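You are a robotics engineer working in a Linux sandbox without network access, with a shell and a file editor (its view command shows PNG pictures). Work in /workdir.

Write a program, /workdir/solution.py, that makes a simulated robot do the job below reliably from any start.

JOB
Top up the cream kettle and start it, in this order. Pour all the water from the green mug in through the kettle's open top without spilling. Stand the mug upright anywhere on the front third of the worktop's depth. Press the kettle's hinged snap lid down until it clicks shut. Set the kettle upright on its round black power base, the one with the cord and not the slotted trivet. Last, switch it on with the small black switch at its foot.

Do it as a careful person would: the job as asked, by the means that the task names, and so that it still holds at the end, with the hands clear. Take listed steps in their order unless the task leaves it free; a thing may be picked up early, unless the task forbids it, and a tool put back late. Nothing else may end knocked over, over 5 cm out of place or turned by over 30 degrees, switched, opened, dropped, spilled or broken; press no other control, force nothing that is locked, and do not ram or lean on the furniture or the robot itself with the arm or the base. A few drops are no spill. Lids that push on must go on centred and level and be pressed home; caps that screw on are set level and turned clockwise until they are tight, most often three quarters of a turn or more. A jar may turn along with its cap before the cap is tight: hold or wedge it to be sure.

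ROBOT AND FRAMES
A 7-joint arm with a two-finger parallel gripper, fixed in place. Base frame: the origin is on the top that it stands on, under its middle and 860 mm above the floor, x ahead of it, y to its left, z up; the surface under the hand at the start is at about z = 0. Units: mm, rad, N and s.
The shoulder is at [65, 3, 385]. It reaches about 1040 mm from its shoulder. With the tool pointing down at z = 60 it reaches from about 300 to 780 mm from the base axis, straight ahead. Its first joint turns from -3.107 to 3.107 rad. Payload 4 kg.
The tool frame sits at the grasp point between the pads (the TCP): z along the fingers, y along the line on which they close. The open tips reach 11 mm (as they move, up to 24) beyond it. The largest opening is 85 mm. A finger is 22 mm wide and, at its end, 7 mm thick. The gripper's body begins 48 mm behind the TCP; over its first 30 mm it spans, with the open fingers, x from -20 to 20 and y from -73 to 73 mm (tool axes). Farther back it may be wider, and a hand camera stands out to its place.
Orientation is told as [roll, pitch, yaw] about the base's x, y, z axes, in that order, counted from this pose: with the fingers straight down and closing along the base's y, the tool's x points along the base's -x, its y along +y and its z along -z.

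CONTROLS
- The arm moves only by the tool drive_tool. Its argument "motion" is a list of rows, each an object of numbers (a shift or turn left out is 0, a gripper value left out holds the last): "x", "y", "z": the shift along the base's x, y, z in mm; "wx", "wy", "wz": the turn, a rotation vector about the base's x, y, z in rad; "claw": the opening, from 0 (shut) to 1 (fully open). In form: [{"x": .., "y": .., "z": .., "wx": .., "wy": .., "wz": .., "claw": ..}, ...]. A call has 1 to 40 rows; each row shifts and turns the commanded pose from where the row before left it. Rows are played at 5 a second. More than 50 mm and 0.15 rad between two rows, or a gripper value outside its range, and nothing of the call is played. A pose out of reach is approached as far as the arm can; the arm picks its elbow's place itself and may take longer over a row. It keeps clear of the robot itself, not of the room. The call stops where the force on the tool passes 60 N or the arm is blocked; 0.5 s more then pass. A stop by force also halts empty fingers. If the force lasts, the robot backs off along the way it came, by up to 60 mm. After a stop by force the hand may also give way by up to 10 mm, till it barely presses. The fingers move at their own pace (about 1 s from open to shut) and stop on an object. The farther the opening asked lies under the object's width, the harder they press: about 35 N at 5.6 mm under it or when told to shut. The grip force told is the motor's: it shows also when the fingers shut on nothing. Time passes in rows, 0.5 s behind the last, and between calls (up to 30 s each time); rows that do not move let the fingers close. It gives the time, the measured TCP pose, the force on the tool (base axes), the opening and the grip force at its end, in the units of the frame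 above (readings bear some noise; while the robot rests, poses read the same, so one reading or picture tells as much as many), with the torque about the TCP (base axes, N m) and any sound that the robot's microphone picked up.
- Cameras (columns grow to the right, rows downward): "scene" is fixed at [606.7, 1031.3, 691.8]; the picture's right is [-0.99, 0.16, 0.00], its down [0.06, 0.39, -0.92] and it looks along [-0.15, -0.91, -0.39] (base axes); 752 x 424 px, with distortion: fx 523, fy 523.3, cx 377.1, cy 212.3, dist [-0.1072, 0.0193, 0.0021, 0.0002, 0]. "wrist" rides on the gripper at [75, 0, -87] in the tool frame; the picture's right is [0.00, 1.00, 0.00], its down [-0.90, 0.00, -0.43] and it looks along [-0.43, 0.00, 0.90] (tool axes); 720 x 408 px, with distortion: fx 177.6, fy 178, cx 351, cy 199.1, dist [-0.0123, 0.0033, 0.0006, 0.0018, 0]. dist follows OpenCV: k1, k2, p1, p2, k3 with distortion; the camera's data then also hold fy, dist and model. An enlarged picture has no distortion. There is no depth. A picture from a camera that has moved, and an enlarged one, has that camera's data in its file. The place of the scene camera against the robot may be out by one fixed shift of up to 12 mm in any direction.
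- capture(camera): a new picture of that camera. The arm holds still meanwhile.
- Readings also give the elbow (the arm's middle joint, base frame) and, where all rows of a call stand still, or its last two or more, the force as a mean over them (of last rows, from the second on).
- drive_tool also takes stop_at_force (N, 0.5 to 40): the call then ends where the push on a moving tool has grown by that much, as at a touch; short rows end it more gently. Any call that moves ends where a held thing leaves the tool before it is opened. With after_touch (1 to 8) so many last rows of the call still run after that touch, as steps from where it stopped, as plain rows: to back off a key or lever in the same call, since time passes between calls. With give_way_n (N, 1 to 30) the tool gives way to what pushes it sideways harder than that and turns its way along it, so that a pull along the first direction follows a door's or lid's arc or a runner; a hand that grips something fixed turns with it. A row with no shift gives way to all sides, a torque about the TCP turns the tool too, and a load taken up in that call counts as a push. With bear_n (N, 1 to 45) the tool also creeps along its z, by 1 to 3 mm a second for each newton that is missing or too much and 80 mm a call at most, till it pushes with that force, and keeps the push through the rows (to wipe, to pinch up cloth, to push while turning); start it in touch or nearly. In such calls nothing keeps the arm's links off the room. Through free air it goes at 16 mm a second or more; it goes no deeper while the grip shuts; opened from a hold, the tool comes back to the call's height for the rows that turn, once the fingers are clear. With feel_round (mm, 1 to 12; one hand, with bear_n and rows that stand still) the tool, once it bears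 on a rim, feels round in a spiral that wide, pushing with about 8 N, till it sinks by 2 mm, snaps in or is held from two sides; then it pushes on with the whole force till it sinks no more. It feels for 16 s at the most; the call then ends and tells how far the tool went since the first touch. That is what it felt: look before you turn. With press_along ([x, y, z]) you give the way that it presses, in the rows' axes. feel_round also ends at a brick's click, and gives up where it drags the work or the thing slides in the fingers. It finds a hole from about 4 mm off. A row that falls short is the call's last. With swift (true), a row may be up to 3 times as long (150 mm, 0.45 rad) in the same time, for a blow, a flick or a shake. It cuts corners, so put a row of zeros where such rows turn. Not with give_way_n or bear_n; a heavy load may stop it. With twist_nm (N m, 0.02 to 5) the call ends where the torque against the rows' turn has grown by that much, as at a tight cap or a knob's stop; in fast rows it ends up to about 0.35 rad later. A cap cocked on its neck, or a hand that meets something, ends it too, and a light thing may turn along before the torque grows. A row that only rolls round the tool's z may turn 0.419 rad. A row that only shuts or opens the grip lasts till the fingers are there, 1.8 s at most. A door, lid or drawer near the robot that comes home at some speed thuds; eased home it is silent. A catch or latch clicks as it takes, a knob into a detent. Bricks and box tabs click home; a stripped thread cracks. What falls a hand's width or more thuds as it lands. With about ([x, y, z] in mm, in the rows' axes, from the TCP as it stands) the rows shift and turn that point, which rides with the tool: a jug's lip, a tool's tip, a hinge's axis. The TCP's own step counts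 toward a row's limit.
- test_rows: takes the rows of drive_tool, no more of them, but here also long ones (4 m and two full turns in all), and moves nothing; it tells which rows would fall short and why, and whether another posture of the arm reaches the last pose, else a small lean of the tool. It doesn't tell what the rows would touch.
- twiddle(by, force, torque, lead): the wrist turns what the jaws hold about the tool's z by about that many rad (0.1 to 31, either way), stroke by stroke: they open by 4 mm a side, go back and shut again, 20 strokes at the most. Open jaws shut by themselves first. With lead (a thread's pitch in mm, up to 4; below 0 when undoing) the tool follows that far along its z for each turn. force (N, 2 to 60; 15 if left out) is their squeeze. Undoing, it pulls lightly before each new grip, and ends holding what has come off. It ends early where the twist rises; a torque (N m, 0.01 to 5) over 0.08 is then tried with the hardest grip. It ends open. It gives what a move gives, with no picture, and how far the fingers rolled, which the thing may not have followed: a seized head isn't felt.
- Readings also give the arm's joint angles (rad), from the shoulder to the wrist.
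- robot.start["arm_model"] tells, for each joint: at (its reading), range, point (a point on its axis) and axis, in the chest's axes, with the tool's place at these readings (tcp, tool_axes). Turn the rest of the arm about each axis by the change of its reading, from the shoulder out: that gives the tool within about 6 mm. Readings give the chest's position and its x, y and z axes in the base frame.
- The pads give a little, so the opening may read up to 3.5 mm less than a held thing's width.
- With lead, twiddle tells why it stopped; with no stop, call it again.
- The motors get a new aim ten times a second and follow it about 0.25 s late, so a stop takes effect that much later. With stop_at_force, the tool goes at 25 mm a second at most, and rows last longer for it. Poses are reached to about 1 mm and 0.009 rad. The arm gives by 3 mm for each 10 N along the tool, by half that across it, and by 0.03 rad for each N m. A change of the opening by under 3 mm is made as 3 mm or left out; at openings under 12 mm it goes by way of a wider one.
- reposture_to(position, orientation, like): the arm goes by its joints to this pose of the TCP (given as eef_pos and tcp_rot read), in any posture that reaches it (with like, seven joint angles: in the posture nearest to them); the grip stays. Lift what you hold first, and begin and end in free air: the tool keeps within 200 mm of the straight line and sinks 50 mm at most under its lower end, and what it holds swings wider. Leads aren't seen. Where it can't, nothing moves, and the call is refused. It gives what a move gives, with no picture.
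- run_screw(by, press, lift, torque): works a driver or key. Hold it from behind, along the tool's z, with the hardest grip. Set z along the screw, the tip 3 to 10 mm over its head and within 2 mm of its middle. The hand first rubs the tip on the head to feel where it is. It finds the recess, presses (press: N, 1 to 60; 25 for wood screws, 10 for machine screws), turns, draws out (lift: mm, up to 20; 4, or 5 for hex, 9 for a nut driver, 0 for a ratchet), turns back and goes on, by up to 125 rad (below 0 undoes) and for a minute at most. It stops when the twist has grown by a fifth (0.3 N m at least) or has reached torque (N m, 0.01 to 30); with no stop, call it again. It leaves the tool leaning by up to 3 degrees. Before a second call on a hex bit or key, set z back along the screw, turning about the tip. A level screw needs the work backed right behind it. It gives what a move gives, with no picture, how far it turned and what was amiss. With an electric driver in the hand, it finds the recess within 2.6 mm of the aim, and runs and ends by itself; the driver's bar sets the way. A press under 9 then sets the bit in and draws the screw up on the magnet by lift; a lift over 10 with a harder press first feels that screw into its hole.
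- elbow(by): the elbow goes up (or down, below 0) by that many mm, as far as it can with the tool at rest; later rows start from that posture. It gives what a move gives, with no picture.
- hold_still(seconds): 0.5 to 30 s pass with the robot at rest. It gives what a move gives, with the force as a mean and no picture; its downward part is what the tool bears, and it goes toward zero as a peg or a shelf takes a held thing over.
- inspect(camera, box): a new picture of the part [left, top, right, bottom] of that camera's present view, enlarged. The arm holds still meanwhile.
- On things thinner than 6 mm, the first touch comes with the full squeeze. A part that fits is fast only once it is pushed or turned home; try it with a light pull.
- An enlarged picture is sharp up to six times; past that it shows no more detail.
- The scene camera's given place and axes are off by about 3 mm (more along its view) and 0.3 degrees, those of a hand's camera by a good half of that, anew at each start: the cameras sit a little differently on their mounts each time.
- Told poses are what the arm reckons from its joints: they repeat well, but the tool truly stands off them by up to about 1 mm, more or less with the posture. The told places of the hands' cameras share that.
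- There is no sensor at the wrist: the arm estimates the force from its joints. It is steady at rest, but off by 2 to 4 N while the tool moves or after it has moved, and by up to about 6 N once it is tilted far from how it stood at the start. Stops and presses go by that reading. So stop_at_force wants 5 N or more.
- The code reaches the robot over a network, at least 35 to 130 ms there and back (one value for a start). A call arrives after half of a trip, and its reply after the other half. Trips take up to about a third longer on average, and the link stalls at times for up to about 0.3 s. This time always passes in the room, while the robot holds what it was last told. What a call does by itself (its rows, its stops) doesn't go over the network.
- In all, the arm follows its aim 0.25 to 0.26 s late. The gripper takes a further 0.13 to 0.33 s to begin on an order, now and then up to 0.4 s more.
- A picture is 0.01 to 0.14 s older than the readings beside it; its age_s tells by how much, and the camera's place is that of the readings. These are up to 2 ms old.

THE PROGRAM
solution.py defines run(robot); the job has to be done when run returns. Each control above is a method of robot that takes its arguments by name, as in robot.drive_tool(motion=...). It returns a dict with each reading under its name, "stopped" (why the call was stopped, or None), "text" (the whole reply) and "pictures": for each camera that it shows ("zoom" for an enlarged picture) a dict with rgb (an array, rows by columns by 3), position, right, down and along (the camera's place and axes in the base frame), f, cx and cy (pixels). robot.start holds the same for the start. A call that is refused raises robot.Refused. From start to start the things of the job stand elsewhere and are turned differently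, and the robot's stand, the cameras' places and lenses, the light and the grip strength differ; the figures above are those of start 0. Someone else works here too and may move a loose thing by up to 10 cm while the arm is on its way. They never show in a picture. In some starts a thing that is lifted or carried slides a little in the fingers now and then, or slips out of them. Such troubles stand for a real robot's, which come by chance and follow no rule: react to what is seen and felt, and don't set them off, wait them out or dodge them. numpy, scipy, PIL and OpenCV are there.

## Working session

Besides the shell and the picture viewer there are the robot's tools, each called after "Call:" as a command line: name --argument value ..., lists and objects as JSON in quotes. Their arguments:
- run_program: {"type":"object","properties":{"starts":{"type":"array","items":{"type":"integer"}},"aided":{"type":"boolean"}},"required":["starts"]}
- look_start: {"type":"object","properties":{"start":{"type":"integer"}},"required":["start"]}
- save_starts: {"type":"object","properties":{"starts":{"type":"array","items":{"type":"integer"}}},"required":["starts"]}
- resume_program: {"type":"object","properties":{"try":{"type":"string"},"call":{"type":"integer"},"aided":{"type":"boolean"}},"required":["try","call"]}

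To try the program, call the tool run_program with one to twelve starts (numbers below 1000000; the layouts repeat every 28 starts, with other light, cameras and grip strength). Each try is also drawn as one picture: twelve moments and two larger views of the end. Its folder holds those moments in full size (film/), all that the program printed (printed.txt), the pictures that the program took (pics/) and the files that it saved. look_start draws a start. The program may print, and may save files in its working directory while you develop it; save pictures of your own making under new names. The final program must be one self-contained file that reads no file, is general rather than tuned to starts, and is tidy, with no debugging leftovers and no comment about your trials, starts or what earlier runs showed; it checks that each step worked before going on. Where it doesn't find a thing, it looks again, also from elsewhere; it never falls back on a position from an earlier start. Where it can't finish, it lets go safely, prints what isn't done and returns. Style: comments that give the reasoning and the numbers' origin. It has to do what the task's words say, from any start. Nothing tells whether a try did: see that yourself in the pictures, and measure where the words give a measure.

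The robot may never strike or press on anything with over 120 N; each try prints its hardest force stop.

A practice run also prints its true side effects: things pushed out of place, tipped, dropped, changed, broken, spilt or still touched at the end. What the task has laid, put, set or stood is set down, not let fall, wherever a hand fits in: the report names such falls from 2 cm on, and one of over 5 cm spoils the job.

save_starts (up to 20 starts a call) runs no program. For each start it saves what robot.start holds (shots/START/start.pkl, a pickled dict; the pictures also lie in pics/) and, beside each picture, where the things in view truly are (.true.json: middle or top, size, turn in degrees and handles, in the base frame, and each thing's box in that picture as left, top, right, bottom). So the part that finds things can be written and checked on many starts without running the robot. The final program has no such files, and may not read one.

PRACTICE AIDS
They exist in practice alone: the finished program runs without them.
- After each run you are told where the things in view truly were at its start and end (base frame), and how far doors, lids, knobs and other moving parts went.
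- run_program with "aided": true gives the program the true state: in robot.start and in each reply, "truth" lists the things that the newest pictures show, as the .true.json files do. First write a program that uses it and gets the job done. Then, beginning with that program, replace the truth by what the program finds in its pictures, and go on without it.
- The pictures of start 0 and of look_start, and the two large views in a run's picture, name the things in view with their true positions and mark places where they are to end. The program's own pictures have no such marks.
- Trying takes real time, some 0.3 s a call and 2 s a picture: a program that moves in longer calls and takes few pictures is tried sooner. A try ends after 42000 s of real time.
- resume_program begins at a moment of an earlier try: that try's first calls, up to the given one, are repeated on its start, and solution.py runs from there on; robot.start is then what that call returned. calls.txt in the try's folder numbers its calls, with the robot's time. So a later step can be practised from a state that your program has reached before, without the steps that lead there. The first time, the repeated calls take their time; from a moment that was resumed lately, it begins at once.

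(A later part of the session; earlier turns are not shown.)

View /workdir/view/a.png

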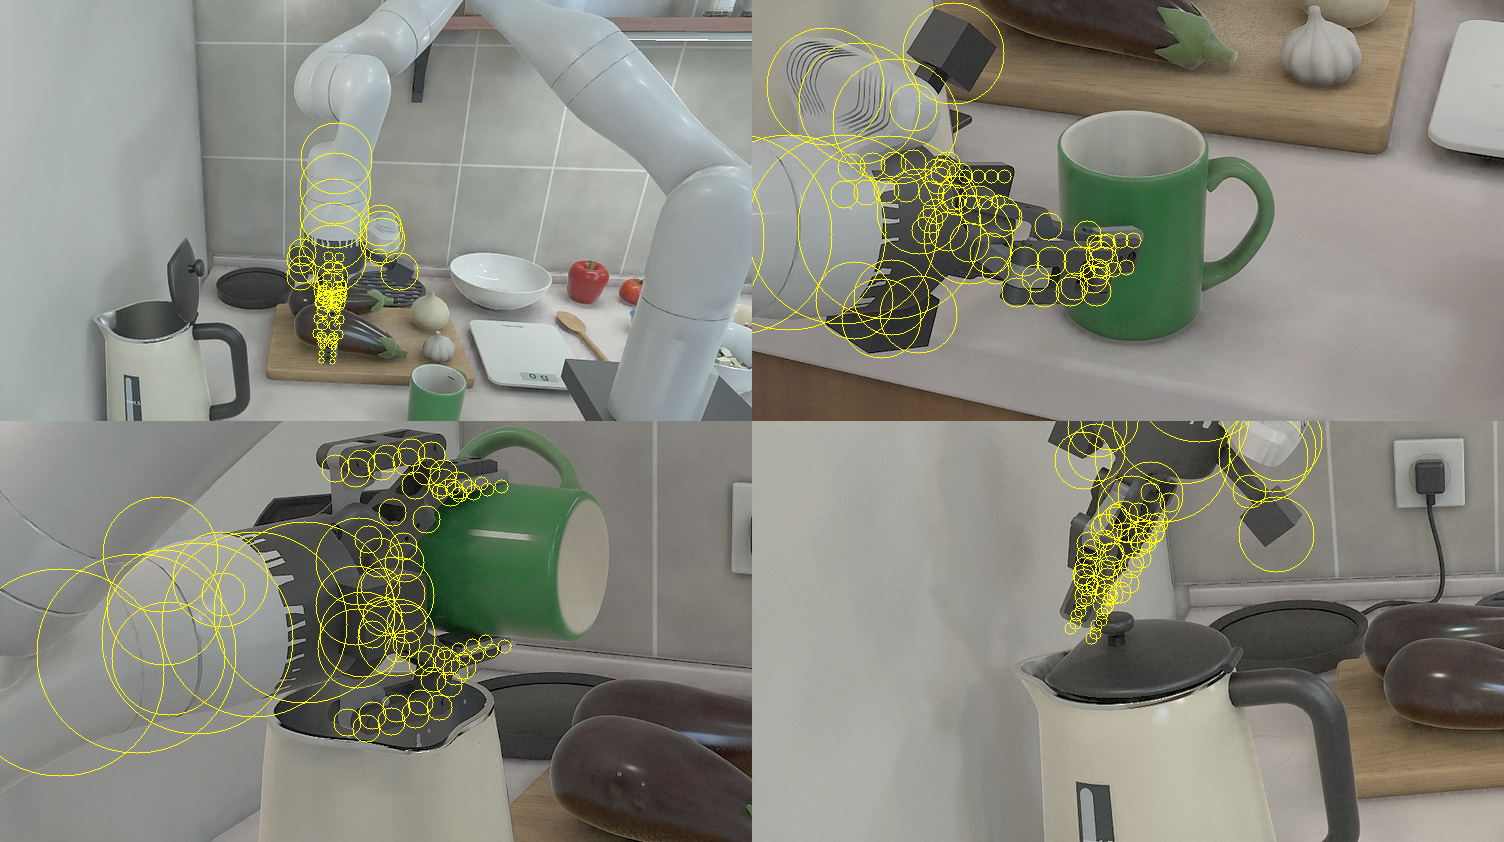

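```bash
cd /workdir && ls -la . src dev runs && cat src/a_head.py
```

```text
.:
total 48
drwxr-xr-x  9 agent agent 4096 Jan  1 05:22 .
drwxr-xr-x 22 root  root  4096 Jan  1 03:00 ..
drwxr-xr-x  2 agent agent 4096 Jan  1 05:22 dev
drwxr-xr-x  2 agent agent 4096 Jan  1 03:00 pics
drwxr-xr-x  8 agent agent 4096 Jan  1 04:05 runs
drwxr-xr-x 30 agent agent 4096 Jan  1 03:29 shots
-rw-r--r--  1 agent agent 8496 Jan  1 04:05 solution.py
drwxr-xr-x  2 agent agent 4096 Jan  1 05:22 src
drwxr-xr-x  3 agent agent 4096 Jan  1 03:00 start0
drwxr-xr-x  2 agent agent 4096 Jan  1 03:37 view

dev:
total 72
drwxr-xr-x 2 agent agent 4096 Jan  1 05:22 .
drwxr-xr-x 9 agent agent 4096 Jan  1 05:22 ..
-rw-r--r-- 1 agent agent 1431 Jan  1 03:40 e1.py
-rw-r--r-- 1 agent agent 1279 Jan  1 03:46 e2.py
-rw-r--r-- 1 agent agent 1308 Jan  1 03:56 e3.py
-rw-r--r-- 1 agent agent  684 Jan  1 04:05 e4.py
-rw-r--r-- 1 agent agent 3858 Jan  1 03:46 exp_base.py
-rw-r--r-- 1 agent agent 1747 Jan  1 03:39 kin0.py
-rw-r--r-- 1 agent agent 2207 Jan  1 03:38 lib0.py
-rwxr-xr-x 1 agent agent   81 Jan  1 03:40 mk.sh
-rw-r--r-- 1 agent agent  771 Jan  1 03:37 mont.py
-rwxr-xr-x 1 agent agent  222 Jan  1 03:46 pr.sh
-rw-r--r-- 1 agent agent  540 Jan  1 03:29 summ.py
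-rw-r--r-- 1 agent agent 1358 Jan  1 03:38 t1.py
-rw-r--r-- 1 agent agent  654 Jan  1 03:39 t2.py
-rw-r--r-- 1 agent agent 2125 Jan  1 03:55 t3.py
-rw-r--r-- 1 agent agent 1362 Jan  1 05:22 t4.py
-rw-r--r-- 1 agent agent  752 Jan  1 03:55 truth.py

runs:
total 32
drwxr-xr-x 8 agent agent 4096 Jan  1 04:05 .
drwxr-xr-x 9 agent agent 4096 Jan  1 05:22 ..
drwxr-xr-x 4 agent agent 4096 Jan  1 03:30 003_start3
drwxr-xr-x 4 agent agent 4096 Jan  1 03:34 004_start3
drwxr-xr-x 4 agent agent 4096 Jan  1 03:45 005_start14
drwxr-xr-x 4 agent agent 4096 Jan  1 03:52 006_start14
drwxr-xr-x 4 agent agent 4096 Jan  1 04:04 007_start20
drwxr-xr-x 4 agent agent 4096 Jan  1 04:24 008_start20

src:
total 40
drwxr-xr-x 2 agent agent  4096 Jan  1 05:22 .
drwxr-xr-x 9 agent agent  4096 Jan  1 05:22 ..
-rw-r--r-- 1 agent agent  4203 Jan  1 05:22 a_head.py
-rw-r--r-- 1 agent agent  9242 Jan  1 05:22 b_shapes.py
-rw-r--r-- 1 agent agent 10002 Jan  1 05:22 c_arm.py
"""Top up the kettle from the mug, shut its lid, set it on its base and switch it on.

The program finds the worktop's corner, the mug, the kettle and the base by fitting
their shapes to its pictures. For each step it lists many ways to do it, plays them
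through on a model of the arm and the room, and takes the one with the most room to
spare. It looks again just before each touch and checks each step after it.

Units are mm, rad and N. A pose is a 4 x 4 matrix in the base frame; most functions
take stacks of poses or points, so that many ways are weighed at once.
"""
from collections import namedtuple
from itertools import product

import cv2
import numpy as np
from scipy import ndimage
from scipy.sparse.csgraph import dijkstra
from scipy.spatial.transform import Rotation

EX, EY, UP = np.eye(3)
DEG = np.pi / 180
RANDOM = np.random.default_rng(0)


class Trouble(Exception):
    """A step can't go on as it was planned."""


# ---------------------------------------------------------------- poses

def unit(v):
    v = np.asarray(v, float)
    return v / np.maximum(np.linalg.norm(v, axis=-1, keepdims=True), 1e-12)


def times(amount, v):
    """Vectors v scaled by a stack of amounts."""
    return np.asarray(amount, float)[..., None] * v


def heading(angle):
    return times(np.cos(angle), EX) + times(np.sin(angle), EY)


def wrapped(angle):
    return (angle + np.pi) % (2 * np.pi) - np.pi


def turned(v):
    """The matrix of a rotation vector (Rodrigues)."""
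    v = np.asarray(v, float)
    half = np.linalg.norm(v, axis=-1)[..., None, None] / (2 * np.pi)
    k = np.cross(np.eye(3), v[..., None, :])
    return np.eye(3) + np.sinc(2 * half) * k + 0.5 * np.sinc(half) ** 2 * (k @ k)


def turn_vector(r):
    """The rotation vector of a matrix, for turns short of a half turn."""
    sine = (r - np.swapaxes(r, -1, -2))[..., [2, 0, 1], [1, 2, 0]] / 2
    cosine = (np.trace(r, axis1=-2, axis2=-1) - 1) / 2
    return times(np.arctan2(np.linalg.norm(sine, axis=-1), cosine), unit(sine))


def pose(place=(0, 0, 0), axes=np.eye(3)):
    place = np.asarray(place, float)
    t = np.zeros(np.broadcast_shapes(place.shape[:-1], axes.shape[:-2]) + (4, 4))
    t[..., :3, :3], t[..., :3, 3], t[..., 3, 3] = axes, place, 1
    return t


def place_of(t):
    return t[..., :3, 3]


def yaw_of(t):
    return np.arctan2(t[..., 1, 0], t[..., 0, 0])


def tilt_of(t):
    return np.arccos(np.clip(t[..., 2, 2], -1, 1))


def inverse(t):
    back = np.swapaxes(t[..., :3, :3], -1, -2)
    return pose(-(back @ t[..., :3, 3:])[..., 0], back)


def carried(t, points):
    """Points (..., n, 3) of a frame t, told in the frame that t is told in."""
    return points @ np.swapaxes(t[..., :3, :3], -1, -2) + t[..., None, :3, 3]


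def upright(place, yaw):
    return pose(place, turned(times(yaw, UP)))


def aimed(place, z, x):
    """A pose with its z along z and its x as near to x as can be."""
    z = unit(z)
    y = unit(np.cross(z, x))
    return pose(place, np.stack(np.broadcast_arrays(np.cross(y, z), y, z), -1))


def about(point, v):
    """The motion that turns by the rotation vector v about a point."""
    return pose(point, turned(v)) @ pose(-np.asarray(point, float))


def raised(t, by):
    return pose(times(by, UP)) @ t


def backed(t, by):
    """A tool pose drawn back along the fingers."""
    return t @ pose(times(by, -UP))


def gap_between(a, b):
    """The shift and the turn that lead from pose a to pose b."""
    return (place_of(b) - place_of(a),
            turn_vector(b[..., :3, :3] @ np.swapaxes(a[..., :3, :3], -1, -2)))


def part_way(a, b, share):
    shift, turn = gap_between(a, b)
    return pose(place_of(a) + times(share, shift), turned(times(share, turn)) @ a[..., :3, :3])


def chain(*keys, steps=1):
    """Stacks of key poses joined to paths (ways, poses, 4, 4), in straight steps."""
    keys = np.broadcast_arrays(*[k.reshape(-1, 4, 4) for k in keys])
    path = [part_way(a, b, (i + 1) / steps) for a, b in zip(keys, keys[1:]) for i in range(steps)]
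    return np.stack([keys[0]] + path, 1)


def choices(*options):
    """All combinations of the options, as one array for each."""
    return np.array(list(product(*options)), float).T
```

```bash
cd /workdir && cat src/b_shapes.py
```

```text
# ---------------------------------------------------------------- shapes
# The sizes of the things and the furniture were measured in enlarged pictures. A thing's
# frame is at the middle of its foot, with z up and x toward its handle.

MUG_RADIUS, MUG_HEIGHT = 39.0, 95.0
MUG_HANDLE = np.array([[38, 0, 78], [54, 0, 80], [67, 0, 71], [72, 0, 55], [68, 0, 37],
                       [55, 0, 25], [38, 0, 22]], float)  # the middle line of its loop
MUG_HANDLE_RADIUS = 5.5

KETTLE_HEIGHT, KETTLE_FOOT, KETTLE_RIM = 196.0, 78.0, 62.0  # height, radii
KETTLE_HANDLE = np.array([[60, 0, 179], [100, 0, 181], [117, 0, 174], [125, 0, 158],
                          [129, 0, 72], [123, 0, 52], [107, 0, 43], [73, 0, 36]], float)
KETTLE_HANDLE_RADIUS = 12.0
SPOUT = np.array([[-54, 0, 170], [-69, 0, 188]], float)
HINGE = np.array([61.5, 0, 199])
LID_OPEN, LID_AJAR = 82 * DEG, 3 * DEG  # standing open; lying on its catch
LID_RADIUS, LID_FRONT = 61.0, -46.0  # a disc with its front cut off for the spout
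KNOB, KNOB_RADIUS = np.array([-13, 0, 230.0]), 13.0  # the middle of its top, lid shut
SWITCH_YAW = -60 * DEG
SWITCH_PIVOT, SWITCH_TRAVEL = np.array([72, 0, 22.0]), 14 * DEG
PADDLE_MIDDLE, PADDLE_HALF = np.array([111.5, 0, 22]), np.array([14, 13, 4.0])

BASE_RADIUS, BASE_RIM, BASE_SEAT = 89.5, 23.0, 17.0  # radius, heights
TRIVET_HEIGHT = 18.0

# The room's frame is at the worktop's corner between its front edge and the side wall,
# with x along that edge toward the wall and y out to the front.
DEPTH = 750.0
CLUTTER = 110.0  # the food and bowls behind the front third are no taller
FAR = 5000.0
ROOM_BOXES = np.array([
    [[20, -FAR, -FAR], [FAR, FAR, FAR]],  # side wall
    [[-FAR, -FAR, -FAR], [FAR, -755, FAR]],  # back wall
    [[-FAR, -FAR, 540], [-340, -570, 700]],  # shelf with what stands on it
    [[-490, -FAR, 410], [-450, -600, 560]],  # its bracket
    [[-325, -FAR, 20], [-270, -705, 190]],  # plug and hanging cord
    [[-65, 135, 195], [FAR, 700, 250]],  # towel rail
    [[-160, 220, 650], [FAR, 360, 890]],  # lamp
    [[-FAR, -FAR, 0], [-1050, -400, 280]],  # bottles
], float)
STAND_BOXES = np.array([  # base frame
    [[-110, -135, 0], [135, 232, 102]],  # plate
    [[-102, 135, 0], [-22, 215, 760]],  # post
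    [[-115, 105, 740], [50, 245, 920]],  # its head
], float)


def to_box(p, low, high):
    d = np.maximum(low - p, p - high)
    return np.linalg.norm(np.maximum(d, 0), axis=-1) + np.minimum(d.max(-1), 0)


def to_slab(side, z, low, high):
    """Distance to an upright solid, from the distance to its side and the height."""
    ends = np.maximum(low - z, z - high)
    return (np.hypot(np.maximum(side, 0), np.maximum(ends, 0))
            + np.minimum(np.maximum(side, ends), 0))


def to_line(p, corners):
    best = np.inf
    for a, b in zip(corners, corners[1:]):
        share = np.clip((p - a) @ (b - a) / ((b - a) @ (b - a)), 0, 1)
        best = np.minimum(best, np.linalg.norm(p - a - times(share, b - a), axis=-1))
    return best


def ring(radius, z, count, middle=(0, 0, 0)):
    return radius * heading(np.arange(count) * 2 * np.pi / count) + z * UP + middle


def balls(points, radius):
    points = np.asarray(points, float).reshape(-1, 3)
    return np.column_stack([points, np.full(len(points), radius)])


def kettle_radius(z):
    return np.interp(z, [20, KETTLE_HEIGHT - 6], [KETTLE_FOOT, KETTLE_RIM])


def lid_frame(angle):
    return about(HINGE, times(angle, EY))


def switch_frame(angle=0.0):
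    return upright((0, 0, 0), SWITCH_YAW) @ about(SWITCH_PIVOT, times(angle, EY))


def to_mug(p):
    body = to_slab(np.hypot(p[..., 0], p[..., 1]) - MUG_RADIUS, p[..., 2], 0, MUG_HEIGHT)
    return np.minimum(body, to_line(p, MUG_HANDLE) - MUG_HANDLE_RADIUS)


def to_lid(p, angle):
    p = carried(inverse(lid_frame(angle)), p)
    side = np.maximum(np.hypot(p[..., 0], p[..., 1]) - LID_RADIUS, LID_FRONT - p[..., 0])
    dome = KETTLE_HEIGHT + 7 + np.clip(-0.3 * side, 0, 12)
    knob = np.hypot(p[..., 0] - KNOB[0], p[..., 1]) - KNOB_RADIUS
    return np.minimum(to_slab(side, p[..., 2], KETTLE_HEIGHT, dome),
                      to_slab(knob, p[..., 2], KNOB[2] - 11, KNOB[2]))


def to_kettle_body(p):
    side = np.hypot(p[..., 0], p[..., 1]) - kettle_radius(p[..., 2])
    return np.minimum.reduce([to_slab(side, p[..., 2], 0, KETTLE_HEIGHT), to_line(p, SPOUT) - 9,
                              to_line(p, KETTLE_HANDLE) - KETTLE_HANDLE_RADIUS])


def to_switch(p):
    p = carried(inverse(switch_frame()), p)
    return to_box(p, PADDLE_MIDDLE - PADDLE_HALF, PADDLE_MIDDLE + PADDLE_HALF)


# Balls (x, y, z, radius) that stand for a thing while it is carried.
MUG_BALLS = np.vstack([balls(ring(MUG_RADIUS - 5, z, 14), 5) for z in (4, 26, 48, 70, 91)]
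                      + [balls(MUG_HANDLE, MUG_HANDLE_RADIUS)])
KETTLE_BALLS = np.vstack(
    [balls(ring(kettle_radius(z) - 12, z, 12), 12) for z in (12, 100, 190)]
    + [balls(KETTLE_HANDLE, KETTLE_HANDLE_RADIUS), balls(SPOUT, 9), balls(KNOB, 10),
       balls(carried(switch_frame(), PADDLE_MIDDLE + [[9, -9, 0], [9, 9, 0]]), 5)])

FULL_OPENING = 85.0
FINGER_WIDTH = 22.0


def knuckle(opening):
    """(y, z) of a finger's joint: it swings on a link of 57.5 mm about (13, -77.5)."""
    y = opening / 2 + 7.7
    return np.array([y, -77.5 + np.sqrt(57.5 ** 2 - (y - 13) ** 2)])


def tip_reach(opening):
    """How far the tips stand beyond the TCP: 11 mm when open, 24 mm when shut."""
    return knuckle(opening)[1] + 44.5


def finger_balls(opening):
    joint = knuckle(opening)
    outer = joint + [18, -6.5]
    swing = np.arcsin((knuckle(FULL_OPENING)[0] - 13) / 57.5) - np.arcsin((joint[0] - 13) / 57.5)
    crank = np.array([30.6, -83.5]) + 31.7 * np.array([np.cos(swing - 0.12), np.sin(swing - 0.12)])
    parts = [(np.linspace([opening / 2 + 4, joint[1] + 11], [opening / 2 + 4, joint[1] + 40.5], 4),
              7, 4),  # pad
             ([joint + [1, 12], joint + [8, 2]], 6, 7),  # its back
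             (np.linspace(joint, [13, -77.5], 4)[:3], 12.5, 7),  # inner link
             (np.linspace(outer, crank, 4), 7, 7)]  # outer link
    return np.vstack([balls([(sx * x, sy * y, z) for y, z in line], radius)
                      for line, x, radius in parts for sx in (-1, 1) for sy in (-1, 1)])


PALM_BALLS = np.vstack([
    balls([(x, y, -58) for x in (-9, 9) for y in (-15, 0, 15)], 10),
    balls([(0, y, -78) for y in (-18, 18)], 21),
    balls([(0, 0, z) for z in (-112, -140, -170, -200, -235)], 42),  # the wrist's barrel
    balls([(-38, y, z) for y in (-10, 10) for z in (-90, -113)], 18),  # the box on its back
    balls([(82, 0, -99)], 24), balls([(56, 0, -116)], 11),  # camera and stalk
    balls([(57, y, -148) for y in (-25, 0, 25)], 27)])  # the housing behind them


def hand_balls(opening):
    return np.vstack([finger_balls(opening), PALM_BALLS])


def least_gap(distance, frames, parts):
    """How near balls that ride on each of the frames come to a shape."""
    return (distance(carried(frames, parts[..., :3])) - parts[..., 3]).min(-1)


class World:
    """Where things are known to be, and how far points are from them."""

    def __init__(self):
        self.room = self.mug = self.kettle = self.base = None
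        self.lid = LID_OPEN
        self.tall = None  # (frame, mm a cell, map of distances to tall things round the base)

    def but(self, **changes):
        other = World()
        other.__dict__.update(self.__dict__, **changes)
        return other

    def to_kettle(self, p):
        return np.minimum.reduce([to_kettle_body(p), to_lid(p, self.lid), to_switch(p)])

    def to_clutter(self, p):
        """All behind the front third counts as taken, but for what was seen to be low."""
        side = carried(inverse(self.room), p)[..., 1] + DEPTH / 3
        low = to_slab(side, p[..., 2], -FAR, BASE_RIM)
        if self.tall is not None:
            frame, cell, free = self.tall
            at = carried(inverse(frame), p)[..., 1::-1] / cell + (len(free) - 1) / 2
            side = np.maximum(side, ndimage.map_coordinates(free, at.T, order=1, cval=-FAR).T)
        return np.minimum(low, to_slab(side, p[..., 2], -FAR, CLUTTER))

    def distance(self, points, skip=()):
        p = points.reshape(-1, 3)
        d = np.full(len(p), 150.0)  # farther than this is all the same

        def meet(near, shape):
            d[near] = np.minimum(d[near], shape(p[near]))

        for boxes, at in ((STAND_BOXES, p), (ROOM_BOXES, carried(inverse(self.room), p))):
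            for low, high in boxes:
                near = ((at > low - 150) & (at < high + 150)).all(-1)
                d[near] = np.minimum(d[near], to_box(at[near], low, high))
        if "top" not in skip:
            d = np.minimum(d, to_slab(at[:, 1], p[:, 2], -FAR, 0))
        if "clutter" not in skip:
            meet(p[:, 2] < CLUTTER + 150, self.to_clutter)
        for name, shape, reach in (("mug", to_mug, 200), ("kettle", self.to_kettle, 300)):
            frame = getattr(self, name)
            if frame is not None and name not in skip:
                near = np.linalg.norm(p - place_of(frame) - 0.5 * reach * UP, axis=-1) < reach
                meet(near, lambda q: shape(carried(inverse(frame), q)))
        return d.reshape(points.shape[:-1])
```

```bash
cd /workdir && cat src/c_arm.py
```

```text
# ---------------------------------------------------------------- the arm and its plans

class Arm:
    """Kinematics from the arm's own model, for stacks of joint angles."""

    def __init__(self, start):
        model = start["arm_model"]
        chest = pose(start["chest position"], np.array(start["chest axes"]).T)
        self.at, self.limits = np.array(model["at"]), np.array(model["range"])
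        self.points = carried(chest, np.array(model["point"]))
        self.axes = unit(np.array(model["axis"]) @ chest[:3, :3].T)
        x, _, z = np.array(model["tool_axes"])
        self.tool = chest @ aimed(model["tcp"], z, x)
        self.shoulder = self.points[1]
        elbow, wrist = self.points[3], self.points[5]
        self.reach = np.linalg.norm(elbow - self.shoulder) + np.linalg.norm(wrist - elbow)
        self.wrist = carried(inverse(self.tool), wrist[None])

    def forward(self, q):
        """The tool's pose, and a point on each joint's axis with that axis."""
        turns = turned(times(q - self.at, self.axes))
        r, shift, points, axes = np.eye(3), np.zeros(q.shape[:-1] + (3,)), [], []
        for i in range(7):
            points.append(r @ self.points[i] + shift)
            r = r @ turns[..., i, :, :]
            axes.append(r @ self.axes[i])
            shift = points[-1] - r @ self.points[i]
        return pose(shift, r) @ self.tool, np.stack(points, -2), np.stack(axes, -2)

    def solve(self, q, goal, rounds):
        """Steps of least joint motion toward a pose, which is how the arm itself moves.
        Gives the angles and whether they reach the pose."""
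        for i in range(rounds + 1):
            tool, points, axes = self.forward(q)
            shift, turn = gap_between(tool, goal)
            miss = np.concatenate([shift / 1000, turn], -1)
            if i == rounds:
                return q, np.abs(miss).max(-1) < 0.002
            j = np.concatenate([np.cross(axes, place_of(tool)[..., None, :] - points) / 1000,
                                axes], -1)
            gram = np.swapaxes(j, -1, -2) @ j + 1e-5 * np.eye(6)
            step = (j @ np.linalg.solve(gram, miss[..., None]))[..., 0]
            step /= np.maximum(1, np.abs(step).max(-1, keepdims=True) / 0.5)
            q = np.clip(q + step, *self.limits.T)

    def postures(self, goals):
        """One posture for each goal, from a random elbow-up guess."""
        wrist = carried(goals, self.wrist)[:, 0] - self.shoulder
        swing = RANDOM.uniform(-1, 1, len(goals))
        q = np.array([0, 0.6, 0, 1.4, 0, 0.8, 0]) + RANDOM.uniform(-1, 1, (len(goals), 7)) * [
            0, 0.3, 0, 0.3, 2.0, 1.0, 2.6]
        q[:, 0], q[:, 2] = np.arctan2(wrist[:, 1], wrist[:, 0]) + 0.7 * swing, 1.2 * swing
        return self.solve(q, goals, 20)

    def spare_angle(self, q):
        return np.minimum(q - self.limits[:, 0], self.limits[:, 1] - q).min(-1)

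    def in_reach(self, tools):
        """A quick test by the wrist's distance; the folded elbow leaves it 245 mm out."""
        d = np.linalg.norm(carried(tools, self.wrist)[..., 0, :] - self.shoulder, axis=-1)
        return (d < self.reach - 8) & (d > 255)

    def clearance(self, q, world):
        """How near the links come to the room, and the hand to the links."""
        tool, points, _ = self.forward(q)
        shoulder, elbow, wrist = (points[..., i, None, :] for i in (1, 3, 5))
        upper = shoulder + times(np.linspace(0, 1, 6), elbow - shoulder)
        fore = elbow + times(np.linspace(0.2, 1, 5), wrist - elbow)
        # The links are 90 mm thick; the housings of their joints stand out sideways.
        radii = np.array([55, 58, 65, 70, 62, 55, 50, 52, 60])
        room = (world.distance(np.concatenate([upper[..., 2:, :], fore], -2)) - radii).min(-1)
        column = self.shoulder - times([0, 80, 160, 240], UP)
        own = np.concatenate([upper[..., 1:4, :], np.broadcast_to(column, q.shape[:-1] + (4, 3))], -2)
        hand = carried(tool, np.array([[0, 0, 0], [0, 0, -70], [40, 0, -125], [0, 0, -220.0]]))
        apart = np.linalg.norm(hand[..., None, :] - own[..., None, :, :], axis=-1).min((-1, -2))
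        return np.minimum(room, apart - 130)


# A stretch of a plan: paths of the tool (ways, poses, 4, 4), the fingers' opening, the
# clearance that it needs, what the hand may touch, and what it carries as (its balls, its
# pose in the tool's frame for each way, what it may touch).
Leg = namedtuple("Leg", "path opening margin touch load", defaults=(15.0, (), None))
Plan = namedtuple("Plan", "index posture cost")

ARM_MARGIN = 12.0
JOINT_MARGIN = 0.16  # nearer to a joint's end the arm leaves the path of least motion


def hand_room(world, legs, ways):
    """For these ways, the least clearance that hand and load have beyond each leg's margin."""
    spare = np.full(len(ways), np.inf)
    for leg in legs:
        live = spare > 0
        path = leg.path[ways[live]]
        room = least_gap(lambda p: world.distance(p, leg.touch), path, hand_balls(leg.opening))
        if leg.load:
            parts, held, touch = leg.load
            held = np.broadcast_to(held, (len(leg.path), 4, 4))[ways[live], None]
            room = np.minimum(room, least_gap(lambda p: world.distance(p, touch), path @ held, parts))
        spare[live] = np.minimum(spare[live], room.min(-1, initial=np.inf) - leg.margin)
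    return spare


def arm_cost(arm, world, path, q):
    """Follows paths from the postures q. The cost grows as joints near their ends, as links
    near the room, and where joints must race; it is endless where a path can't be gone."""
    angles, fine = [q], np.ones(len(q), bool)
    for i in range(1, path.shape[1]):
        q, reached = arm.solve(q, path[:, i], 3)
        fine &= reached
        angles.append(q)
    angles = np.stack(angles, 1)
    joints = arm.spare_angle(angles).min(1)
    race = np.abs(np.diff(angles, axis=1)).max((1, 2), initial=0)
    fine &= (joints > JOINT_MARGIN) & (race < 0.6)
    room = np.zeros(len(q))
    room[fine] = arm.clearance(angles[fine], world).min(1, initial=np.inf)
    cost = (2 * np.maximum(0.45 - joints, 0) + np.maximum(50 - room, 0) / 60
            + 2 * np.maximum(race - 0.3, 0))
    return np.where(fine & (room > ARM_MARGIN), cost, np.inf)


def best_way(arm, world, legs, cost, posture=None, near=None, patience=8):
    """The cheapest way that hand and arm can go, or None. It begins in the given posture, or
    else in the one that suits it best, with a small preference for those near to `near`."""
    path = np.concatenate([leg.path for leg in legs], 1)
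    cost = np.broadcast_to(cost, len(path))
    order = np.argsort(cost + RANDOM.uniform(0, 0.05, len(path)))
    order = order[arm.in_reach(path[order]).all(1) & np.isfinite(cost[order])]
    best, pool, rooms = None, order[:0], np.zeros(0)
    while patience and (len(order) or len(pool)):
        while len(order) and len(pool) < 40:
            batch, order = order[:60], order[60:]
            room = hand_room(world, legs, batch)
            pool, rooms = np.r_[pool, batch[room > 0]], np.r_[rooms, room[room > 0]]
        if not len(pool) or best and best.cost < cost[pool].min() + 0.25:
            break
        ways, total = pool, cost[pool] + np.maximum(12 - rooms, 0) / 20
        pool, rooms, patience = pool[:0], rooms[:0], patience - 1
        if posture is None:
            tries = max(10, 160 // len(ways))
            ways, total = np.repeat(ways, tries), np.repeat(total, tries)
            q, fine = arm.postures(path[ways, 0])
            fine &= arm.spare_angle(q) > JOINT_MARGIN
        else:
            q, fine = arm.solve(np.tile(posture, (len(ways), 1)), path[ways, 0], 6)
        if not fine.any():
            continue
        ways, total, q = ways[fine], total[fine], q[fine]
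        total = total + arm_cost(arm, world, path[ways], q)
        if near is not None:
            total += 0.02 * np.abs(q - near).sum(1)
        i = np.argmin(total)
        if total[i] < (best.cost if best else np.inf):
            best = Plan(ways[i], q[i], total[i])
    return best


def find_route(arm, world, start, goal, opening):
    """Postures from start to goal with straight, clear joint moves between them. Random
    postures serve as stops; a move is only checked once the shortest route wants it."""
    hand = hand_balls(opening)

    def room(q):
        return np.minimum(arm.clearance(q, world), least_gap(world.distance, arm.forward(q)[0], hand))

    def clear(a, b):
        q = np.linspace(a, b, 2 + int(np.abs(a - b).sum() / 0.03))
        # 35 mm to spare, but for the ends of the route, which may be nearer to things.
        need = np.minimum.reduce([np.full(len(q), 35.0)] + [
            room(end[None]) - 3 + 60 * np.abs(q - end).max(1) for end in (start, goal)])
        return (room(q) > need).all()

    if clear(start, goal):
        return [start, goal]
    for spread in (0.35, 0.6, 0.9):
        stops = start + times(RANDOM.uniform(-0.1, 1.1, 500).clip(0, 1), goal - start)
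        stops += RANDOM.normal(size=stops.shape) * RANDOM.uniform(0.2, 1, (500, 1)) * spread
        stops = stops[arm.spare_angle(stops) > JOINT_MARGIN]
        stops = np.vstack([start, goal, stops[room(stops) > 50][:150]])
        length = np.linalg.norm((stops[:, None] - stops) * [1, 1, 0.7, 0.8, 0.5, 0.6, 0.3], axis=-1)
        length = length ** 1.2 + 0.25
        passed = set()
        for _ in range(300):
            total, before = dijkstra(length, indices=0, return_predecessors=True)
            if np.isinf(total[1]):
                break
            route = [1]
            while route[0]:
                route.insert(0, before[route[0]])
            for a, b in zip(route, route[1:]):
                if (a, b) not in passed and not clear(stops[a], stops[b]):
                    length[a, b] = length[b, a] = np.inf
                    break
                passed.add((a, b))
            else:
                return list(stops[route])
    raise Trouble("there is no clear route for the arm")
```

```bash
cd /workdir && cat dev/lib0.py dev/exp_base.py dev/mk.sh dev/pr.sh dev/mont.py dev/truth.py dev/summ.py dev/t4.py
```

```text
import numpy as np, cv2, json, pickle
from scipy.spatial.transform import Rotation as Rot
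def loadpic(path):
    d=json.load(open(path[:-4]+'.json'))
    d={k:(np.array(v,float) if isinstance(v,list) else v) for k,v in d.items()}
    d['rgb']=cv2.imread(path)[:,:,::-1].copy(); return d
def project(pic,P):
    d=np.asarray(P,float)-pic['position']
    z=d@pic['along']; x=d@pic['right']/z; y=d@pic['down']/z
    if pic.get('dist') is not None:
        k1,k2,p1,p2,k3=pic['dist']; r2=x*x+y*y; s=1+r2*(k1+r2*(k2+r2*k3))
        x,y=x*s+2*p1*x*y+p2*(r2+2*x*x), y*s+p1*(r2+2*y*y)+2*p2*x*y
    return np.stack([pic['f']*x+pic['cx'],pic.get('fy',pic['f'])*y+pic['cy']],-1)
def ray(pic,uv):
    uv=np.asarray(uv,float); xd=(uv[...,0]-pic['cx'])/pic['f']; yd=(uv[...,1]-pic['cy'])/pic.get('fy',pic['f'])
    x,y=xd.copy(),yd.copy()
    if pic.get('dist') is not None:
        k1,k2,p1,p2,k3=pic['dist']
        for _ in range(12):
            r2=x*x+y*y; s=1+r2*(k1+r2*(k2+r2*k3))
            x,y=(xd-2*p1*x*y-p2*(r2+2*x*x))/s,(yd-p1*(r2+2*y*y)-2*p2*x*y)/s
    return x[...,None]*pic['right']+y[...,None]*pic['down']+pic['along']
def onplane(pic,uv,n,p0):
    r=ray(pic,uv); n=np.array(n,float); t=((np.array(p0)-pic['position'])@n)/(r@n)
    return pic['position']+t[...,None]*r
def rectify(pic,o,a,b,ra,rb,s=3):
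    """picture of plane o+a*u+b*v; u right, v up"""
    U,V=np.meshgrid(np.arange(ra[0],ra[1],1/s),np.arange(rb[1],rb[0],-1/s))
    P=np.array(o)+U[...,None]*np.array(a)+V[...,None]*np.array(b)
    uv=project(pic,P).astype(np.float32)
    im=cv2.remap(np.ascontiguousarray(pic['rgb'][:,:,::-1]),uv[...,0],uv[...,1],cv2.INTER_CUBIC)
    im=(255*(im/255.)**.6).astype(np.uint8)
    return im
def grid(im,ra,rb,s=3,step=20):
    im=im.copy(); ov=im.copy()
    for u in range(int(np.ceil(ra[0]/step))*step,int(ra[1]),step):
        x=int(round((u-ra[0])*s)); cv2.line(ov,(x,0),(x,im.shape[0]),(0,255,255),1); cv2.putText(im,str(u),(x+1,10),0,.35,(0,0,255),1)
    for v in range(int(np.ceil(rb[0]/step))*step,int(rb[1]),step):
        y=int(round((rb[1]-v)*s)); cv2.line(ov,(0,y),(im.shape[1],y),(0,255,255),1); cv2.putText(im,str(v),(0,y-1),0,.35,(0,0,255),1)
    return cv2.addWeighted(im,.75,ov,.25,0)
import pickle
np.set_printoptions(precision=2,suppress=True,linewidth=170)
Z=np.array([0,0,1.])
def unit(v): v=np.asarray(v,float); return v/np.linalg.norm(v)
def frame(z,x):
    z=unit(z); x=unit(x-z*(np.dot(x,z))); return np.column_stack([x,np.cross(z,x),z])
def hd(a): a=np.radians(a); return np.array([np.cos(a),np.sin(a),0])
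class H:
    def __init__(s,robot):
        s.r=robot; s.cur=robot.start; s.log=[]
        st=robot.start if 'arm_model' in robot.start else pickle.load(open('/workdir/shots/0/start.pkl','rb'))
        s.A=Arm(st); s.T={}; s.upd(robot.start); s.cmd=pose(s.cur)
    def upd(s,r):
        for t in r.get('truth',[]):
            if t['name']=='mug' and t['centre'][2]>560: continue
            if t['name']=='kettle base' and 'top' not in t: continue
            s.T[t['name']]=t
        if 'eef_pos' in r: s.cur=r
        s.log.append(r); return r
    @property
    def q(s): return np.array(s.cur['joint angles'])
    def show(s,tag,names=()):
        r=s.cur; known=('stopped','text','time_s','eef_pos','tcp_rot','wrist_force','moment','grip_width','finger_force','joint angles','elbow',"joints allow a turn about the tool's z of",'chest position','chest axes','truth','pictures','arm_model')
        print(tag,r['time_s'],r['eef_pos'],'F',r['wrist_force'],'M',r['moment'],'w',r['grip_width'],r['finger_force'],r['stopped'] or '',{k:v for k,v in r.items() if k not in known} or '',
              [(n,{k:v for k,v in s.T[n].items() if k in('centre','yaw','tilt','now')}) for n in names] or '')
    def rows(s,poses,claw=None,v=40,w=.12):
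        p0,Rc=s.cmd; out=[]
        for p,R in poses:
            d=np.array(p)-p0; a=rotvec(R@Rc.T); n=int(max(1,np.ceil(np.linalg.norm(d)/v),np.ceil(np.linalg.norm(a)/w)))
            row=dict(zip(('x','y','z','wx','wy','wz'),map(float,np.r_[d,a]/n)))
            if claw is not None: row['claw']=claw
            out+=[row]*n; p0,Rc=np.array(p,float),R
        s.cmd=(p0,Rc); return out
    def path(s,poses,claw=None,v=40,w=.12,**k):
        rows=s.rows(poses,claw,v,w)
        for i in range(0,len(rows),40):
            r=s.upd(s.r.drive_tool(motion=rows[i:i+40],**k))
            if r['stopped']: s.cmd=pose(r); break
        return r
    def go(s,p,R=None,**k): return s.path([(p,s.cmd[1] if R is None else R)],**k)
    def claw(s,c): return s.upd(s.r.drive_tool(motion=[{'claw':c}]))
    def still(s,t=.5): return s.upd(s.r.hold_still(seconds=t))
    def best(s,p,R):
        az=np.arctan2(p[1],p[0]-60); B=[]; rng=np.random.default_rng(0)
        for i in range(30):
            q,ok=s.A.ik(np.array([az,.5,0,1.4,0,1.,0])+rng.normal(size=7)*[.5,.2,.4,.3,1.3,.8,1.5],p,R)
            if ok: B.append((np.minimum(q-s.A.lim[:,0],s.A.lim[:,1]-q).clip(0,.5).sum()-.3*abs(q[2])-.1*abs(q[4])-5*(q[1]<-.2),q))
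        return max(B,key=lambda b:b[0])[1]
    def rep(s,p,R,q=None):
        if q is None: q=s.best(np.array(p,float),R)
        r=s.upd(s.r.reposture_to(position=list(map(float,p)),orientation=list(map(float,Rot.from_matrix(R@R0).as_euler('xyz'))),like=list(map(float,q))))
        s.cmd=pose(r); print('rep',q,s.q,r['time_s']); return r
    def cap(s,c): return s.upd(s.r.capture(camera=c))
    def zoom(s,c,P,rad):
        pic=s.r.start['pictures'].get(c) if c=='scene' and 'scene' in s.r.start['pictures'] else s.cap(c)['pictures'][c]
        uv=project(pic,P); h=rad*pic['f']/((np.array(P)-pic['position'])@pic['along']); Hh,W=pic['rgb'].shape[:2]
        return s.upd(s.r.inspect(camera=c,box=[int(max(0,uv[0]-h)),int(max(0,uv[1]-h)),int(min(W,uv[0]+h)),int(min(Hh,uv[1]+h))]))
    def kettle(s):
        k=s.T['kettle']; X=hd(k['yaw']); o=np.array(k['centre'])-31.33*X; o[2]=0; return o,X
    def mug(s):
        k=s.T['mug']; X=hd(k['yaw']); o=np.array(k['centre'])-19*X; o[2]=0; return o,X
    def save(s): pickle.dump(s.log,open('log.pkl','wb'))
import sys,io,atexit
#!/bin/bash
cd /workdir/dev; cat lib0.py kin0.py exp_base.py $1 > ../solution.py
#!/bin/bash
d=$(ls -d /workdir/runs/* | tail -1); [ -n "$1" ] && d=$(ls -d /workdir/runs/$1*)
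sed -e "s/{'mean force': \[[^]]*\]}//; s/'centre'/c/g; s/'kettle/'k/g; s/\.0\([],]\)/\1/g; s/'//g" $d/printed.txt | cut -c1-260
import sys,cv2,numpy as np
def mont(files,out,cols=2,h=None,label=True):
    ims=[cv2.imread(f) if isinstance(f,str) else f for f in files]
    if h: ims=[cv2.resize(i,(int(i.shape[1]*h/i.shape[0]),h),interpolation=cv2.INTER_AREA if i.shape[0]>h else cv2.INTER_CUBIC) for i in ims]
    H=max(i.shape[0] for i in ims); W=max(i.shape[1] for i in ims)
    rows=(len(ims)+cols-1)//cols
    M=np.zeros((rows*H,cols*W,3),np.uint8)
    for k,i in enumerate(ims):
        if label and isinstance(files[k],str): cv2.putText(i,files[k].split('/')[-1][:-4],(4,14),0,.5,(0,255,255),1)
        M[k//cols*H:k//cols*H+i.shape[0],k%cols*W:k%cols*W+i.shape[1]]=i
    cv2.imwrite(out,M)
if __name__=='__main__':
    mont(sys.argv[4:],sys.argv[1],int(sys.argv[2]),int(sys.argv[3]) or None)
import json,numpy as np
def things(s):
    T={}
    for c in ('wrist','scene'):
        for t in json.load(open(f'/workdir/shots/{s%28}/pics/000_{c}.true.json'))['things']:
            if t['name']=='mug' and t['centre'][2]>560: continue
            T[t['name']]=t
    return T
def room(s):
    """yaw, u of the worktop's end, v of its front edge"""
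    s%=28; yaw={7:45,10:45,21:-45}.get(s,0); T=things(s)
    if 'worktop' in T: return 0.,T['worktop']['top'][0]+775.5,93.
    if s==18: return 0.,889.5,93.
    a=np.radians(yaw); b=T['kettle base']['top']; return a,round((b[0]*np.cos(a)+b[1]*np.sin(a)-667)/50)*50+789.5,93.
def roomT(s):
    a,u,v=room(s); U=np.array([np.cos(a),np.sin(a),0]); V=np.array([-np.sin(a),np.cos(a),0]); return u*U+v*V,U,V
import json,pickle,numpy as np
for s in range(28):
    d=pickle.load(open(f'shots/{s}/start.pkl','rb'))
    T={}
    for c in ('wrist','scene'):
        for t in json.load(open(f'shots/{s}/pics/000_{c}.true.json'))['things']: T[t['name']]=t
    print('---',s,d['eef_pos'],d['tcp_rot'],d['joint angles'],d['pictures']['scene']['position'],d['pictures']['scene']['f'],d['pictures']['wrist']['f'], d['arm_model']['point'][0])
    for n,t in T.items():
        print('   ',n,{k:v for k,v in t.items() if k not in('name','box','moves','tilt')})
import sys; sys.path.insert(0,'/workdir/dev')
for f in ('a_head','b_shapes','c_arm'): exec(open(f'/workdir/src/{f}.py').read())
import lib0, pickle
from mont import mont
def tool(r): return pose(r['eef_pos'],Rotation.from_euler('xyz',r['tcp_rot']).as_matrix()@np.diag([-1.,1,-1]))
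ims=[]
def draw(f,T,w):
    p=lib0.loadpic(f); im=(255*(p['rgb'][:,:,::-1]/255.)**.6).astype(np.uint8).copy(); B=hand_balls(w); P=carried(T,B[:,:3]); uv=lib0.project(p,P); z=(P-p['position'])@p['along']
    for (u,v),r in zip(uv,B[:,3]*p['f']/z): cv2.circle(im,(int(u),int(v)),int(r),(0,255,255),1)
    ims.append(im)
draw('/workdir/runs/004_start3/pics/006_zoom.png',tool(pickle.load(open('/workdir/runs/004_start3/log.pkl','rb'))[4]),85)
L=pickle.load(open('/workdir/runs/007_start20/log.pkl','rb')); zs=[(i,r) for i,r in enumerate(L) if 'zoom' in r['pictures']]
import glob; fs=sorted(glob.glob('/workdir/runs/007_start20/pics/*zoom.png'))
for k in (0,8):
    r=[x for x in L[:zs[k][0]] if 'eef_pos' in x][-1]; draw(fs[k],tool(r),r['grip_width'])
L=pickle.load(open('/workdir/runs/005_start14/log.pkl','rb')); zs=[(i,r) for i,r in enumerate(L) if 'zoom' in r['pictures']]; fs=sorted(glob.glob('/workdir/runs/005_start14/pics/*zoom.png'))
for k in (2,):
    r=[x for x in L[:zs[k][0]] if 'eef_pos' in x][-1]; draw(fs[k],tool(r),r['grip_width'])
mont(ims,'/workdir/view/a.png',2)
```

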